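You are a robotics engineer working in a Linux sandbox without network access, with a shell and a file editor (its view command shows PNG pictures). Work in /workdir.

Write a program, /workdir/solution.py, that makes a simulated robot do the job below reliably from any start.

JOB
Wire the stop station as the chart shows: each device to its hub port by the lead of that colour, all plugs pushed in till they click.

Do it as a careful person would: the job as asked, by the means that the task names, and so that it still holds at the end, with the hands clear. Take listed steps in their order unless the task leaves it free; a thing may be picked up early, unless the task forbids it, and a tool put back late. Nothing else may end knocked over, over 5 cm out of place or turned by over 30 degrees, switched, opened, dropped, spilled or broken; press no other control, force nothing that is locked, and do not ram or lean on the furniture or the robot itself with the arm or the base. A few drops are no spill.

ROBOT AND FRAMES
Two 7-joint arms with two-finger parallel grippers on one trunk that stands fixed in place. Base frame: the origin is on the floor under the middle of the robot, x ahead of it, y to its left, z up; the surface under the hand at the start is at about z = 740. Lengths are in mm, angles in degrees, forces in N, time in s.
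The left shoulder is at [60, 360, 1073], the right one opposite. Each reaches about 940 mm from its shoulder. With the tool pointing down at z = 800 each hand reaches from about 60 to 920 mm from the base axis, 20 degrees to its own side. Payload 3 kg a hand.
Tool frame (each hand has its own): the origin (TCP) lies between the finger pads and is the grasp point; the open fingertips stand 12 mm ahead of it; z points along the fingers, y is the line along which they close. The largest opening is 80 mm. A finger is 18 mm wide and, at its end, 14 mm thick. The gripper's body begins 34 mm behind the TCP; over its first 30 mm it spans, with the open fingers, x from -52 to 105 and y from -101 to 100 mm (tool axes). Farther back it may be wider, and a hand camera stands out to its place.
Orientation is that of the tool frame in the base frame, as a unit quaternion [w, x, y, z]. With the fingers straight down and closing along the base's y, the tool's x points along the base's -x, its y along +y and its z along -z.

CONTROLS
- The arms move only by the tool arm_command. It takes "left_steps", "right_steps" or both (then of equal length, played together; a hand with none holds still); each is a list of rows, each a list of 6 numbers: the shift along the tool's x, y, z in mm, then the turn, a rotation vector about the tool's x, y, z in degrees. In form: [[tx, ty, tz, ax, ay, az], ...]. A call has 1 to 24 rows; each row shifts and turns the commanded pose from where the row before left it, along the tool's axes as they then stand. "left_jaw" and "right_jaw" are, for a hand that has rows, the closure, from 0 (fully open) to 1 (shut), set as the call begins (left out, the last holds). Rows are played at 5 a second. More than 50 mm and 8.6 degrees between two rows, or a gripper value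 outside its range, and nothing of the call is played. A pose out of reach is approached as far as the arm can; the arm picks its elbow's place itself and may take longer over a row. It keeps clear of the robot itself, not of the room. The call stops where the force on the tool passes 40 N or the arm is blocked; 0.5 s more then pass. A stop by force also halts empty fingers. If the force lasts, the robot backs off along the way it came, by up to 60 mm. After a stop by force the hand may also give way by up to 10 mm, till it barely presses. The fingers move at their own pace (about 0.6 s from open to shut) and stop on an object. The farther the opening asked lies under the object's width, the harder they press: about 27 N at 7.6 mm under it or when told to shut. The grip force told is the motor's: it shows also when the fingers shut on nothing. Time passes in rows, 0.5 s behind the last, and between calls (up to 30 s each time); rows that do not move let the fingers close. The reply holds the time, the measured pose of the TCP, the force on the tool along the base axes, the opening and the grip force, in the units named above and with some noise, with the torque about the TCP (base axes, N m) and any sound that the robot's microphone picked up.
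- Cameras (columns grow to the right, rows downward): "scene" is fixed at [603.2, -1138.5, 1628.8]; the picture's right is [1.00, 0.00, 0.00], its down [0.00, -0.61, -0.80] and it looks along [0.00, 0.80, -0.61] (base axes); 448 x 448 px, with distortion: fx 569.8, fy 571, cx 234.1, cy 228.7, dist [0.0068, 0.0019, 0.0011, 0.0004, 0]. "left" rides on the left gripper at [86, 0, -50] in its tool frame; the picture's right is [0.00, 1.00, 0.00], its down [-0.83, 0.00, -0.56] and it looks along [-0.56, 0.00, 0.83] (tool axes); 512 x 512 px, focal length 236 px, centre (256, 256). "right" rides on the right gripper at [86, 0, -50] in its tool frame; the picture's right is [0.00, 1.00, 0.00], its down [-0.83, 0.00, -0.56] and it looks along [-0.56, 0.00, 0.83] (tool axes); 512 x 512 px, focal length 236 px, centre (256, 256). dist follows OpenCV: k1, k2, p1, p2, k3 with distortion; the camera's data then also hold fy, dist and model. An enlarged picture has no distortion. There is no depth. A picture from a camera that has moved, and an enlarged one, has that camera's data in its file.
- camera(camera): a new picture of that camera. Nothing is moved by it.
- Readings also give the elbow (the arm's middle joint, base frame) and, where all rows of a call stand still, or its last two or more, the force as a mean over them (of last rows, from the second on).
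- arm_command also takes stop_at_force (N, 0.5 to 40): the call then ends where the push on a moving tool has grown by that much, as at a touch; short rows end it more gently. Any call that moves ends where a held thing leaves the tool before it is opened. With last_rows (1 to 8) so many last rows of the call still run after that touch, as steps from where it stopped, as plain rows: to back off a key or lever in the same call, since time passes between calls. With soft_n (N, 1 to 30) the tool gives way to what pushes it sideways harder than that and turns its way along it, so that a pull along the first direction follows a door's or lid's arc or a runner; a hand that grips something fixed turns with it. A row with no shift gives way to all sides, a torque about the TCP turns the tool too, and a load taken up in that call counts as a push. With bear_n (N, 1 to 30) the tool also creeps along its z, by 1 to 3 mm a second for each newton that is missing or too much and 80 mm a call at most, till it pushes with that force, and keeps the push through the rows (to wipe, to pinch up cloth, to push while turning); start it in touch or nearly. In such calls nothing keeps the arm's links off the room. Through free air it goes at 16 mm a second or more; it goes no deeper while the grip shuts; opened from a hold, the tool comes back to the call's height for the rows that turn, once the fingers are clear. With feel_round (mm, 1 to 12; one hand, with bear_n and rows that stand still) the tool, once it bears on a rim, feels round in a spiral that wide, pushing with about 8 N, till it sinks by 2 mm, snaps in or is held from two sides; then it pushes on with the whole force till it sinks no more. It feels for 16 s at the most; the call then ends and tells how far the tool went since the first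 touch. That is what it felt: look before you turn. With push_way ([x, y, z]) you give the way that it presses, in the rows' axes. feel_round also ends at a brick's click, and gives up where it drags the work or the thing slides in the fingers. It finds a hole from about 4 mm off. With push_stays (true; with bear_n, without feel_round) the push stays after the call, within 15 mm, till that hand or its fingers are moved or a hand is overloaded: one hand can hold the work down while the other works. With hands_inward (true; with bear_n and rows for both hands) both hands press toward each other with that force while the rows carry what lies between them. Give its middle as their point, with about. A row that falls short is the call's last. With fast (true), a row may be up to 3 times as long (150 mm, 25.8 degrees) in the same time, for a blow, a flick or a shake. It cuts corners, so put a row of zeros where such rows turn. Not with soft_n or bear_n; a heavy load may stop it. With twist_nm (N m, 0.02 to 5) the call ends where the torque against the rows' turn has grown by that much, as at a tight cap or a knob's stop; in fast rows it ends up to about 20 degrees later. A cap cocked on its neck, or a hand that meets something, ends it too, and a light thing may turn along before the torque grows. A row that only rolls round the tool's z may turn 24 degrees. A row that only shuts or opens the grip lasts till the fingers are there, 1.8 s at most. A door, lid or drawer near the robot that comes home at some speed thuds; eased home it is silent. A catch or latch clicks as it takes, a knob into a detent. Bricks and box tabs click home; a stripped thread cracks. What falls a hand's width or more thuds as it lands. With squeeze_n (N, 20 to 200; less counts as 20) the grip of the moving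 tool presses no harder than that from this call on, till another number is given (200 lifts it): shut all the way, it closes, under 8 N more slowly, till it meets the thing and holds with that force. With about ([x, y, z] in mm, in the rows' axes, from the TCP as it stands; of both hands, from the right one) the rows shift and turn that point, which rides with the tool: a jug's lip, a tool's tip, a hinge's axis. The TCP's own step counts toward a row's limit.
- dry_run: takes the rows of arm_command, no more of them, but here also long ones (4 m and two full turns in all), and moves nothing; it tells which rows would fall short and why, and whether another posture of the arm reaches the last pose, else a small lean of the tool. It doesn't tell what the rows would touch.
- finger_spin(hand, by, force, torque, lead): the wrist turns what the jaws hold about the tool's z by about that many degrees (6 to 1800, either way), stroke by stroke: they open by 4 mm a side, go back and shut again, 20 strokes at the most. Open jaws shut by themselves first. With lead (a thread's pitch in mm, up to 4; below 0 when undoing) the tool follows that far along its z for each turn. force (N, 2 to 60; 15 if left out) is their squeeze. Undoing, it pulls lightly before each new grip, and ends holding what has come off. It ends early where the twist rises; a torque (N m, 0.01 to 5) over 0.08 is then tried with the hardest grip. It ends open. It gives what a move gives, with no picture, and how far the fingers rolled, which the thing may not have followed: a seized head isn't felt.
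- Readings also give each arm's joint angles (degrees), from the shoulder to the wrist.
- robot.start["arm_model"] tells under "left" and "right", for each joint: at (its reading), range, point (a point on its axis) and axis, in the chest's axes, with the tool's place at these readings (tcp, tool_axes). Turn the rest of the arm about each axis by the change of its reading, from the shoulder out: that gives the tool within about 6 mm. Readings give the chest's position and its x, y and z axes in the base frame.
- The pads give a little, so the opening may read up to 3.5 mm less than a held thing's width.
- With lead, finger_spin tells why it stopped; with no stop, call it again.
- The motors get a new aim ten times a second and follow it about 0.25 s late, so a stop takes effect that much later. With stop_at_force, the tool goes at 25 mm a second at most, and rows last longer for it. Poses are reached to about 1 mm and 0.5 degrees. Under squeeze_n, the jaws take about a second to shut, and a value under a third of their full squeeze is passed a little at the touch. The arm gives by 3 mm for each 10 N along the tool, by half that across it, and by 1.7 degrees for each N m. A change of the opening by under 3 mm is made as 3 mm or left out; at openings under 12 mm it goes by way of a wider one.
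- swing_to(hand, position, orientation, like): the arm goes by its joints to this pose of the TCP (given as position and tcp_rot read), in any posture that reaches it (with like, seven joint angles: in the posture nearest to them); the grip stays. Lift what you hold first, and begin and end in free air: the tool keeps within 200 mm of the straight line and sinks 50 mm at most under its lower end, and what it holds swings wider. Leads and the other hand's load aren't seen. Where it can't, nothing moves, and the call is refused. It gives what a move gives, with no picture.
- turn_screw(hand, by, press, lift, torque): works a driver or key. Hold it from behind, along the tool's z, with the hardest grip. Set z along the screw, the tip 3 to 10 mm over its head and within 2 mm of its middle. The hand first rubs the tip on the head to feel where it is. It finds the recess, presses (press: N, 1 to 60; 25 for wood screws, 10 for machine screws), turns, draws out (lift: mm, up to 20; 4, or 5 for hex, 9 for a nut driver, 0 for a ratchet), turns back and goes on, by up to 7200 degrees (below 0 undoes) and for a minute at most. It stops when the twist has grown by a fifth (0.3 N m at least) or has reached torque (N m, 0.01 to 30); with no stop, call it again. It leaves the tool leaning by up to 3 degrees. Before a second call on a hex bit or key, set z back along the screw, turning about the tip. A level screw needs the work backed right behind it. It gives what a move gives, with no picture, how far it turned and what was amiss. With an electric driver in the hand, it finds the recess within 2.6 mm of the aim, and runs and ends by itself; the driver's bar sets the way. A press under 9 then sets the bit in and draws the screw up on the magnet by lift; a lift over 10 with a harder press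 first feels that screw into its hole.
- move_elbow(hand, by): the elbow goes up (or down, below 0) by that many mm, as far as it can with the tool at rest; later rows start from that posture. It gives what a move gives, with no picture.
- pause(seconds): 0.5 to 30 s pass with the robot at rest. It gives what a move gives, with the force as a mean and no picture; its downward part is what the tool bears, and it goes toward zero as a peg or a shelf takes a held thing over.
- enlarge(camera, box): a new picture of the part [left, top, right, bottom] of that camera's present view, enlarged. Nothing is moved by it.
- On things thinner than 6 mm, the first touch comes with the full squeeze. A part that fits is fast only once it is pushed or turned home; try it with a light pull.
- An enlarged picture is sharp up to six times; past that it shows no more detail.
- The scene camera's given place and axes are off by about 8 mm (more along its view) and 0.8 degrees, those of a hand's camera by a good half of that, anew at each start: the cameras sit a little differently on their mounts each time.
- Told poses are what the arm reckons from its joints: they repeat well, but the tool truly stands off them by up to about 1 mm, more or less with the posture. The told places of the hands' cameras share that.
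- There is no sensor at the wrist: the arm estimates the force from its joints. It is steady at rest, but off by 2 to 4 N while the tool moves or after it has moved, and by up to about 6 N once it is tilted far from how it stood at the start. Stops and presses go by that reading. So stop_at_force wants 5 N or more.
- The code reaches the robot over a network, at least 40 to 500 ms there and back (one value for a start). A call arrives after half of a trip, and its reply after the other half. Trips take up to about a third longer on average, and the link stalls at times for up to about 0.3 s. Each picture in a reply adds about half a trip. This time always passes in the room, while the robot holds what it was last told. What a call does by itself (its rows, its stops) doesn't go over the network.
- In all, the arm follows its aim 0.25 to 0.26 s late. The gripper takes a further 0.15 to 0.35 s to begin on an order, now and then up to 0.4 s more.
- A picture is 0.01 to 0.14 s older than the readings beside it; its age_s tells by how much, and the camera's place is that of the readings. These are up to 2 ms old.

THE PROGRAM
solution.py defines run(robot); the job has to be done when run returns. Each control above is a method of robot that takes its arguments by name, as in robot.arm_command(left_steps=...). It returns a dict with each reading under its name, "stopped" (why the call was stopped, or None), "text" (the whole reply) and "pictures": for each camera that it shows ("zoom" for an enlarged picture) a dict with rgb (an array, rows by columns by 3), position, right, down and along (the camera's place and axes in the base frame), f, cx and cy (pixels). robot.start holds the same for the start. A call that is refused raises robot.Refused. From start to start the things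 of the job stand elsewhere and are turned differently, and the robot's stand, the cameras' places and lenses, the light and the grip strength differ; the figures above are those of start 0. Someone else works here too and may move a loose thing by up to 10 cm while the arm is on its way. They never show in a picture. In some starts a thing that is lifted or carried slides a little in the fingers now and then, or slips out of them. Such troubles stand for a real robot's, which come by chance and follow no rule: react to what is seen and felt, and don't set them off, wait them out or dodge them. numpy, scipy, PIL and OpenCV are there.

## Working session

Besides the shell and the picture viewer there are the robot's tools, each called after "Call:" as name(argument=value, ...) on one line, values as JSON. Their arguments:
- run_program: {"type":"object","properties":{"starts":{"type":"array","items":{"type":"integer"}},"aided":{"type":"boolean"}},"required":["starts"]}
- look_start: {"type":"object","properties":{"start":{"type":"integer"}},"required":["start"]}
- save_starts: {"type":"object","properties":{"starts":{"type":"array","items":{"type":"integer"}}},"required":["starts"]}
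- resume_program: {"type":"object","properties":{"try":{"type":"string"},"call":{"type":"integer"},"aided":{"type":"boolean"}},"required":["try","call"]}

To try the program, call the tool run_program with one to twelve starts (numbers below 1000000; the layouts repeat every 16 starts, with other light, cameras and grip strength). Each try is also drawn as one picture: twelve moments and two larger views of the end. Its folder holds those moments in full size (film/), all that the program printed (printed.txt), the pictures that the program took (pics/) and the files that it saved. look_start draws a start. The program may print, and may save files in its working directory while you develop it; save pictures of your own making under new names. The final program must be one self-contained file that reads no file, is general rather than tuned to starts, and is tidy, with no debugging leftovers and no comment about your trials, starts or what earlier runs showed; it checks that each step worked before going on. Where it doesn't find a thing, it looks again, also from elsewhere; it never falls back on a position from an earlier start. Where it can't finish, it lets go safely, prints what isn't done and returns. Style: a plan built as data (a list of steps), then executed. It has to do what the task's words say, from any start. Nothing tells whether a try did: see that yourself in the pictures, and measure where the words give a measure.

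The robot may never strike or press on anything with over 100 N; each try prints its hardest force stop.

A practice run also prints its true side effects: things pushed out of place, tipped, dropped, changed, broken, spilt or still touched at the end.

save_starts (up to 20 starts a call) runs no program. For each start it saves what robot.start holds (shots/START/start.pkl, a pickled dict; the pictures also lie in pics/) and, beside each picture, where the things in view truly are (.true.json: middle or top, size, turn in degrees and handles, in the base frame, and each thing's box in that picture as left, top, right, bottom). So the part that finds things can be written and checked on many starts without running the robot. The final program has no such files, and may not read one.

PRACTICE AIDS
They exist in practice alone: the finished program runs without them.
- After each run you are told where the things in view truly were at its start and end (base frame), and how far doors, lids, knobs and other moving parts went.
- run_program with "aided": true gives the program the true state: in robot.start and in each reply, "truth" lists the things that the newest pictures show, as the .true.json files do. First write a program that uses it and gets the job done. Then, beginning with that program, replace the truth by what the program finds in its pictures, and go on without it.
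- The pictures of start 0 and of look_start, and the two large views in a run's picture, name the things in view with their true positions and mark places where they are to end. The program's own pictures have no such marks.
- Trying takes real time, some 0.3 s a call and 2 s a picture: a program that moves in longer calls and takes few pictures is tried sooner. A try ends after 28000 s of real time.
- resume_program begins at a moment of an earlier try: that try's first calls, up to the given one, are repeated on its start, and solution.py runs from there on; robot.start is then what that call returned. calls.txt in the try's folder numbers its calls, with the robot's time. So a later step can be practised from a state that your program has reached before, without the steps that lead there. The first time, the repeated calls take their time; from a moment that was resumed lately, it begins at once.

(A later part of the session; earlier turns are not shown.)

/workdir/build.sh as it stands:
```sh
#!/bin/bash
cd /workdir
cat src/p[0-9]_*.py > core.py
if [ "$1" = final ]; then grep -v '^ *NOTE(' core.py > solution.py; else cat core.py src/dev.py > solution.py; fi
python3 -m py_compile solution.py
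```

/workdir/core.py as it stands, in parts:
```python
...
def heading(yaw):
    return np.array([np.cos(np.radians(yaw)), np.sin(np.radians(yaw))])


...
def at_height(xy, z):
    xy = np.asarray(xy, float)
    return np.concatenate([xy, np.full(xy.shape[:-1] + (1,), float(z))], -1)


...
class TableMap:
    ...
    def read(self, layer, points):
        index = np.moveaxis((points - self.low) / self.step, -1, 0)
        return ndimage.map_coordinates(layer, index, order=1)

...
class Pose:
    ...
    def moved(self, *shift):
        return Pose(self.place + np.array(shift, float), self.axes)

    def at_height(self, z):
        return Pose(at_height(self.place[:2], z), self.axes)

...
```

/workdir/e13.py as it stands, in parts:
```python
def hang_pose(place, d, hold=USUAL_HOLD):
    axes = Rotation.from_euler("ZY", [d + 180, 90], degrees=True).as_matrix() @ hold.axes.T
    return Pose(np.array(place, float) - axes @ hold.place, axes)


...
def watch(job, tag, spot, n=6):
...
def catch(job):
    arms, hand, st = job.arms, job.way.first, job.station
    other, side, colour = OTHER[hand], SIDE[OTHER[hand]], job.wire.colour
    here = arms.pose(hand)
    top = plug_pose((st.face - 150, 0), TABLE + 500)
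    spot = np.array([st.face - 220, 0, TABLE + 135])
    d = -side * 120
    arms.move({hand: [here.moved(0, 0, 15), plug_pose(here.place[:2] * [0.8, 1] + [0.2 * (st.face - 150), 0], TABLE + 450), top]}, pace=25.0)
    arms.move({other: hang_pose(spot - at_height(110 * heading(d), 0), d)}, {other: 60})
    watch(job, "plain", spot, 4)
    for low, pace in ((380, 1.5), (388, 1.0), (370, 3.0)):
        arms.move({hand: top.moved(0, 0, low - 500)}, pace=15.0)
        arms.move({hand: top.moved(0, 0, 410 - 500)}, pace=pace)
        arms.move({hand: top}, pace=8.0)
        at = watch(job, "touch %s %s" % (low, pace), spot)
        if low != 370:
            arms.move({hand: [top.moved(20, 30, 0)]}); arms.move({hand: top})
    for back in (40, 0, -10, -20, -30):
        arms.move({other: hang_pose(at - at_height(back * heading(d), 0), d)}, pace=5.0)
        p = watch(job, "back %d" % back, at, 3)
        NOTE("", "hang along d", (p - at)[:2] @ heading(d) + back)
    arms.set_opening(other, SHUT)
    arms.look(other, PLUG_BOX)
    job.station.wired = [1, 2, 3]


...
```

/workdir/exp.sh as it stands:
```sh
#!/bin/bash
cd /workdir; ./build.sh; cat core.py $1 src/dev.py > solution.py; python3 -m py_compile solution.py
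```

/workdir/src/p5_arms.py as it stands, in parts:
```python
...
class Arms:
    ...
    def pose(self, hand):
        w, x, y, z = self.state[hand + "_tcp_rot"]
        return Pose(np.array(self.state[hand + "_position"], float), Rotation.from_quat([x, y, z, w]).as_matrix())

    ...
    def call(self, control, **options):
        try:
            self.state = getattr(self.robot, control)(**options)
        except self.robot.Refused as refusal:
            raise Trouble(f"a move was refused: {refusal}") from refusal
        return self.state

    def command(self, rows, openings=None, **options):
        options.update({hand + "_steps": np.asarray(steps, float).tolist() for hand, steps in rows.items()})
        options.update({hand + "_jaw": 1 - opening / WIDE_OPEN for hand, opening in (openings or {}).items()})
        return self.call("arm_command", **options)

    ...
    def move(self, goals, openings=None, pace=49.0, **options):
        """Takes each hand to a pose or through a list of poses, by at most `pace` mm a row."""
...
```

Call:
run_program(starts=[1,5], aided=true)

```text
start 1: the program ran to its end; ended at 154 s after 102 calls; force stops 0; side effects: ss blue lead a is still touched; ss blue lead is still touched; picture: runs/026_start1/film.png
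truly, at the start (base frame, mm): yellow lead middle [452.0, -189.0, 743.0]; yellow plug middle [544.0, -111.0, 747.0], turned -62.0 degrees; yellow plug middle [569.0, -157.0, 747.0], turned -62.0 degrees; green lead middle [598.0, 397.0, 743.0]; green plug middle [716.0, 373.0, 747.0], turned -114.0 degrees; green plug middle [695.0, 325.0, 747.0], turned -114.0 degrees; red lead middle [576.0, -282.0, 743.0]; red plug middle [688.0, -237.0, 747.0], turned -81.0 degrees; red plug middle [697.0, -289.0, 747.0], turned -81.0 degrees; blue lead middle [510.0, 27.0, 743.0]; blue plug middle [620.0, 77.0, 747.0], turned -78.0 degrees; blue plug middle [630.0, 26.0, 747.0], turned -78.0 degrees; white lead middle [597.0, 246.0, 743.0]; white plug middle [716.0, 265.0, 747.0], turned -93.0 degrees; white plug middle [713.0, 213.0, 747.0], turned -93.0 degrees
truly, at the end (base frame, mm): green lead middle [598.0, 397.0, 743.0]; green plug middle [716.0, 373.0, 747.0], turned -114.0 degrees; green plug middle [695.0, 325.0, 747.0], turned -114.0 degrees; red lead middle [576.0, -282.0, 743.0]; red plug middle [688.0, -237.0, 747.0], turned -81.0 degrees; red plug middle [697.0, -289.0, 747.0], turned -81.0 degrees; blue lead middle [522.0, 14.0, 1084.0]; blue plug middle [597.0, 0.0, 1241.0], turned -90.0 degrees; blue plug middle [517.0, 1.0, 878.0], turned 100.0 degrees; white lead middle [597.0, 246.0, 743.0]; white plug middle [716.0, 265.0, 747.0], turned -93.0 degrees; white plug middle [713.0, 213.0, 747.0], turned -93.0 degrees
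All leads are plugged in as the chart shows.

start 5: the program ran to its end; ended at 148 s after 102 calls; force stops 0; side effects: ss green lead a is still touched; ss green lead is still touched; picture: runs/026_start5/film.png
truly, at the start (base frame, mm): yellow lead middle [471.0, -118.0, 743.0]; yellow plug middle [591.0, -127.0, 747.0], turned -107.0 degrees; yellow plug middle [576.0, -177.0, 747.0], turned -107.0 degrees; green lead middle [453.0, 253.0, 743.0]; green plug middle [573.0, 264.0, 747.0], turned -97.0 degrees; green plug middle [567.0, 213.0, 747.0], turned -97.0 degrees; red lead middle [568.0, -248.0, 743.0]; red plug middle [680.0, -291.0, 747.0], turned -123.0 degrees; red plug middle [652.0, -334.0, 747.0], turned -123.0 degrees; blue lead middle [513.0, 33.0, 743.0]; blue plug middle [621.0, -20.0, 747.0], turned -129.0 degrees; blue plug middle [588.0, -60.0, 747.0], turned -129.0 degrees; white lead middle [502.0, 135.0, 743.0]; white plug middle [620.0, 158.0, 747.0], turned -91.0 degrees; white plug middle [619.0, 106.0, 747.0], turned -91.0 degrees
truly, at the end (base frame, mm): yellow lead middle [471.0, -118.0, 743.0]; yellow plug middle [591.0, -127.0, 747.0], turned -107.0 degrees; yellow plug middle [576.0, -177.0, 747.0], turned -107.0 degrees; green lead middle [523.0, 9.0, 1078.0]; green plug middle [596.0, 0.0, 1241.0], turned -90.0 degrees; green plug middle [518.0, -8.0, 870.0], turned 97.0 degrees; red lead middle [568.0, -248.0, 743.0]; red plug middle [680.0, -291.0, 747.0], turned -123.0 degrees; red plug middle [652.0, -334.0, 747.0], turned -123.0 degrees; blue lead middle [507.0, 15.0, 743.0]; blue plug middle [568.0, -95.0, 747.0], turned -134.0 degrees; white lead middle [502.0, 133.0, 743.0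]; white plug middle [620.0, 149.0, 747.0], turned -95.0 degrees; white plug middle [619.0, 106.0, 747.0], turned -91.0 degrees
All leads are plugged in as the chart shows.
```

```bash
cd /workdir && grep -h -E "hang|near|SHORT|TROUBLE|Error" runs/026_start*/trace.txt | cut -c1-200; tail -n 3 runs/026_start*/trace.txt | cut -c1-200
```

```text
  #  hang plain [-6.6  3.8  5. ] range [10. 81.  5.] [3, 6, 5, 9]
  #  hang touch 380 1.5 [-3.3 -5.7  5.8] range [76. 60.  8.] [11, 8, 3, 8, 7, 5]
  #  hang touch 388 1.0 [ -4.1 -12.3   5.8] range [60. 58.  5.] [8, 10, 9, 3, 5, 8]
  #  hang touch 370 3.0 [-9.1 -2.2  7. ] range [98. 83.  9.] [4, 7, 3, 10, 14, 9]
  #  hang back 40 [22.3 -2.5 -4. ] range [36. 13.  0.] [8, 9, 4]
  #  hang along d 26.668269823872222
  #  hang back 0 [ 2.7 -6.8 -3. ] range [1. 0. 0.] [5, 5, 5]
  #  hang along d -7.251173592526979
  #  hang back -10 [ 3.  -6.8 -3. ] range [0. 0. 0.] [5, 5, 5]
  #  hang along d -17.417840259193664
  #  hang back -20 [ 3.  -6.8 -3. ] range [0. 0. 0.] [5, 5, 5]
  #  hang along d -27.417840259193664
  #  hang back -30 [ 1.3  3.2 -3.3] range [3. 4. 1.] [3, 6, 4]
  #  hang along d -27.924252888015964
  #  hang plain [-8.9 -8.2 -0.5] range [31. 86.  6.] [7, 6, 3, 10]
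  #  hang touch 380 1.5 [-7.2 -7.  -4. ] range [0. 0. 0.] [4, 4, 4, 4, 4, 4]
  #  hang touch 388 1.0 [ 5.5  0.7 -4.5] range [63. 41.  3.] [12, 10, 7, 5, 2, 1]
  #  hang touch 370 3.0 [-6.3 -7.7 -5. ] range [1. 2. 0.] [4, 4, 4, 4, 4, 4]
  #  hang back 40 [ 0.2 -0.3  0. ] range [0. 0. 0.] [4, 4, 4]
  #  hang along d 39.627991532071874
  #  hang back 0 [ 0.2 -0.3  0. ] range [0. 0. 0.] [4, 4, 4]
  #  hang along d -0.372008467928127
  #  hang back -10 [ 0.2 -0.3  0. ] range [0. 0. 0.] [4, 4, 4]
  #  hang along d -10.372008467928127
  #  hang back -20 [ 0.2 -0.3  0. ] range [0. 0. 0.] [4, 4, 4]
  #  hang along d -20.372008467928126
  #  hang back -30 [ 0.2 -0.3  0. ] range [0. 0. 0.] [4, 4, 4]
  #  hang along d -30.372008467928126
==> runs/026_start1/trace.txt <==
  #  hang along d -27.924252888015964
101 t 153.8 r [503.8, 16.8, 890.6] F [0.0, -2.3, 0.8] w 0.0   
102 enlarge right

==> runs/026_start5/trace.txt <==
  #  hang along d -30.372008467928126
101 t 147.9 r [507.3, 11.6, 878.8] F [2.2, -1.1, 0.9] w 0.0   
102 enlarge right
```

```bash
cd /workdir && python3 - <<'E'
s=open('e13.py').read()
i=s.index('    watch(job, "plain"'); j=s.index('    job.station.wired = [1')
new='''    watch(job, "plain", spot, 5)
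    def creep(h, pose, speed):
        n = int(np.linalg.norm(pose.place - arms.pose(h).place) / speed * 5) + 1
        row = np.r_[(pose.place - arms.pose(h).place) @ pose.axes / n, 0, 0, 0]
        for k in range(0, n, 24):
            arms.command({h: [row] * min(24, n - k)})
    def z(v): return top.moved(0, 0, v - 500)
    def jerk():
        arms.move({hand: [top.moved(15, 20, 0)]}); arms.move({hand: top}); watch(job, "jerk", spot, 4)
    def v1():
        arms.move({hand: z(405)}, pace=15.0); creep(hand, z(383), 1.5); creep(hand, z(405), 1.5); arms.move({hand: top}, pace=8.0)
    def v2():
        arms.move({hand: z(380)}, pace=15.0); creep(hand, z(402), 1.2); arms.move({hand: top}, pace=8.0)
    def v3():
        for _ in range(4):
            arms.move({hand: z(380)}, pace=5.0); arms.move({hand: z(405)}, pace=2.0)
        arms.move({hand: top}, pace=8.0)
    def v4():
        P = lambda b: hang_pose(spot + [-7, 0, 50] - at_height(b * heading(d), 0), d)
        arms.move({other: P(100)}, {other: 80}); arms.move({other: P(-65)}, pace=10.0); arms.call("pause", seconds=1.0)
        arms.robot.camera(camera="scene")
        creep(other, P(-15), 8.0); arms.move({other: hang_pose(spot - at_height(110 * heading(d), 0), d)}, pace=20.0)
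    for v in (v1, v2, v3, v4, v1, v2, v3, v4):
        v(); watch(job, v.__name__, spot, 5); jerk()
    arms.move({hand: z(380)}, pace=15.0)
'''
s=s[:i]+new+s[j:]
open('e14.py','w').write(s)
E
./exp.sh e14.py
```

```text
(no output)
```

Call:
run_program(starts=[1,5], aided=true)

```text
start 1: the program ran to its end; ended at 415 s after 211 calls; force stops 0; side effects: ss blue lead a is still touched; picture: runs/027_start1/film.png
truly, at the start (base frame, mm): yellow lead middle [452.0, -189.0, 743.0]; yellow plug middle [544.0, -111.0, 747.0], turned -62.0 degrees; yellow plug middle [569.0, -157.0, 747.0], turned -62.0 degrees; green lead middle [598.0, 397.0, 743.0]; green plug middle [716.0, 373.0, 747.0], turned -114.0 degrees; green plug middle [695.0, 325.0, 747.0], turned -114.0 degrees; red lead middle [576.0, -282.0, 743.0]; red plug middle [688.0, -237.0, 747.0], turned -81.0 degrees; red plug middle [697.0, -289.0, 747.0], turned -81.0 degrees; blue lead middle [510.0, 27.0, 743.0]; blue plug middle [620.0, 77.0, 747.0], turned -78.0 degrees; blue plug middle [630.0, 26.0, 747.0], turned -78.0 degrees; white lead middle [597.0, 246.0, 743.0]; white plug middle [716.0, 265.0, 747.0], turned -93.0 degrees; white plug middle [713.0, 213.0, 747.0], turned -93.0 degrees
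truly, at the end (base frame, mm): yellow lead middle [452.0, -186.0, 743.0]; yellow plug middle [544.0, -111.0, 747.0], turned -63.0 degrees; yellow plug middle [572.0, -159.0, 748.0], turned -67.0 degrees; green lead middle [598.0, 397.0, 743.0]; green plug middle [716.0, 373.0, 747.0], turned -114.0 degrees; green plug middle [695.0, 325.0, 747.0], turned -114.0 degrees; red plug middle [688.0, -237.0, 747.0], turned -81.0 degrees; red plug middle [697.0, -289.0, 747.0], turned -81.0 degrees; blue lead middle [514.0, 11.0, 969.0]; blue plug middle [597.0, 2.0, 1121.0], turned -90.0 degrees; blue plug middle [522.0, -16.0, 770.0], turned 111.0 degrees; white lead middle [597.0, 246.0, 743.0]; white plug middle [716.0, 265.0, 747.0], turned -93.0 degrees; white plug middle [713.0, 213.0, 747.0], turned -93.0 degrees
All leads are plugged in as the chart shows.

start 5: the program ran to its end; ended at 395 s after 210 calls; force stops 0; side effects: ss green lead a is still touched; picture: runs/027_start5/film.png
truly, at the start (base frame, mm): yellow lead middle [471.0, -118.0, 743.0]; yellow plug middle [591.0, -127.0, 747.0], turned -107.0 degrees; yellow plug middle [576.0, -177.0, 747.0], turned -107.0 degrees; green lead middle [453.0, 253.0, 743.0]; green plug middle [573.0, 264.0, 747.0], turned -97.0 degrees; green plug middle [567.0, 213.0, 747.0], turned -97.0 degrees; red lead middle [568.0, -248.0, 743.0]; red plug middle [680.0, -291.0, 747.0], turned -123.0 degrees; red plug middle [652.0, -334.0, 747.0], turned -123.0 degrees; blue lead middle [513.0, 33.0, 743.0]; blue plug middle [621.0, -20.0, 747.0], turned -129.0 degrees; blue plug middle [588.0, -60.0, 747.0], turned -129.0 degrees; white lead middle [502.0, 135.0, 743.0]; white plug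 middle [620.0, 158.0, 747.0], turned -91.0 degrees; white plug middle [619.0, 106.0, 747.0], turned -91.0 degrees
truly, at the end (base frame, mm): yellow lead middle [473.0, -123.0, 743.0]; yellow plug middle [595.0, -136.0, 748.0], turned -104.0 degrees; yellow plug middle [576.0, -177.0, 747.0], turned -107.0 degrees; green lead middle [513.0, 12.0, 968.0]; green plug middle [596.0, 1.0, 1121.0], turned -90.0 degrees; green plug middle [527.0, -17.0, 769.0], turned 114.0 degrees; red lead middle [568.0, -248.0, 743.0]; red plug middle [680.0, -291.0, 747.0], turned -123.0 degrees; red plug middle [652.0, -334.0, 747.0], turned -123.0 degrees; blue lead middle [521.0, 42.0, 743.0]; blue plug middle [621.0, -20.0, 747.0], turned -129.0 degrees; blue plug middle [610.0, -33.0, 747.0], turned -122.0 degrees; white lead middle [502.0, 134.0, 743.0]; white plug middle [621.0, 157.0, 747.0], turned -91.0 degrees; white plug middle [619.0, 106.0, 747.0], turned -91.0 degrees; wiring chart middle [998.0, -99.0, 873.0], turned -75.0 degrees
All leads are plugged in as the chart shows.
```

```bash
cd /workdir && grep -h -E "hang|near|SHORT|TROUBLE|Error" runs/027_start*/trace.txt | cut -c1-200
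```

```text
  #  hang plain [-5.5 -7.8  4.2] range [70. 35.  4.] [1, 9, 10, 4, 3]
  #  hang v1 [-5.9 -9.   1. ] range [0. 0. 0.] [3, 3, 3, 3, 3]
  #  hang jerk [-1.2 -8.8  1. ] range [6. 5. 0.] [4, 4, 3, 3]
  #  hang v2 [-5.9 -9.   0. ] range [0. 0. 0.] [3, 3, 3, 3, 3]
  #  hang jerk [-17.2 -27.    3. ] range [1. 3. 0.] [5, 5, 5, 5]
  #  hang v3 [-3.9 -9.   1. ] range [0. 0. 0.] [3, 3, 3, 3, 3]
  #  hang jerk [-3.9 -9.2  0.8] range [4. 4. 1.] [3, 3, 3, 3]
  #  hang v4 [-4.9 -8.   1. ] range [0. 0. 0.] [3, 3, 3, 3, 3]
  #  hang jerk [-10.2 -17.2   0.8] range [ 5. 10.  1.] [4, 4, 4, 3]
  #  hang v1 [-4.9 -8.  -1. ] range [0. 0. 0.] [3, 3, 3, 3, 3]
  #  hang jerk [ 0.1 -9.  -1.2] range [4. 9. 1.] [4, 4, 4, 4]
  #  hang v2 [-3.9 -9.   0. ] range [0. 0. 0.] [3, 3, 3, 3, 3]
  #  hang jerk [-17.4 -29.    2. ] range [1. 3. 0.] [5, 5, 5, 5]
  #  hang v3 [-4.9 -9.   0. ] range [0. 0. 0.] [3, 3, 3, 3, 3]
  #  hang jerk [ -4.4 -15.5  -1. ] range [3. 6. 0.] [3, 4, 4, 4]
  #  hang v4 [-3.9 -9.  -1. ] range [0. 0. 0.] [3, 3, 3, 3, 3]
  #  hang jerk [ -7.7 -15.   -0.2] range [ 5. 10.  1.] [4, 4, 3, 3]
  #  hang plain [-5.3 -5.2  0.2] range [53. 73.  6.] [8, 5, 5, 9, 6]
  #  hang v1 [-13.1  -5.2  -0.6] range [69. 35.  6.] [1, 6, 8, 9, 2]
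  #  hang jerk [-8.1 -7.2 -1. ] range [20. 62.  4.] [5, 2, 8, 6]
  #  hang v2 [-9.9 -6.2 -2.8] range [15. 13.  1.] [1, 3, 4, 4, 4]
  #  hang jerk [-14.9 -14.5  -2.2] range [18. 31.  4.] [7, 5, 4, 3]
  #  hang v3 [-6.1 -9.  -3. ] range [0. 0. 0.] [4, 4, 4, 4, 4]
  #  hang jerk [-19.9 -23.2  -0.2] range [ 3. 13.  1.] [6, 7, 6, 4]
  #  hang v4 [-6.1 -9.  -3. ] range [0. 0. 0.] [4, 4, 4, 4, 4]
  #  hang jerk [-25.1 -26.5   0.2] range [10. 26.  4.] [8, 7, 6, 4]
  #  hang v1 [-7.1 -8.  -4. ] range [0. 0. 0.] [4, 4, 4, 4, 4]
  #  hang jerk [-26.9 -30.5  -0.5] range [ 6. 21.  3.] [8, 8, 7, 5]
  #  hang v2 [-6.1 -7.  -4. ] range [0. 0. 0.] [4, 4, 4, 4, 4]
  #  hang jerk [-16.9 -14.   -2.2] range [24. 36.  4.] [7, 5, 3, 4]
  #  hang v3 [-7.1 -8.  -4. ] range [0. 0. 0.] [4, 4, 4, 4, 4]
  #  hang jerk [-15.6 -14.   -2.2] range [22. 38.  4.] [7, 5, 3, 3]
  #  hang v4 [-8.1 -8.  -3. ] range [0. 0. 0.] [4, 4, 4, 4, 4]
  #  hang jerk [-16.6 -12.8  -3.2] range [24. 37.  4.] [7, 5, 3, 3]
```

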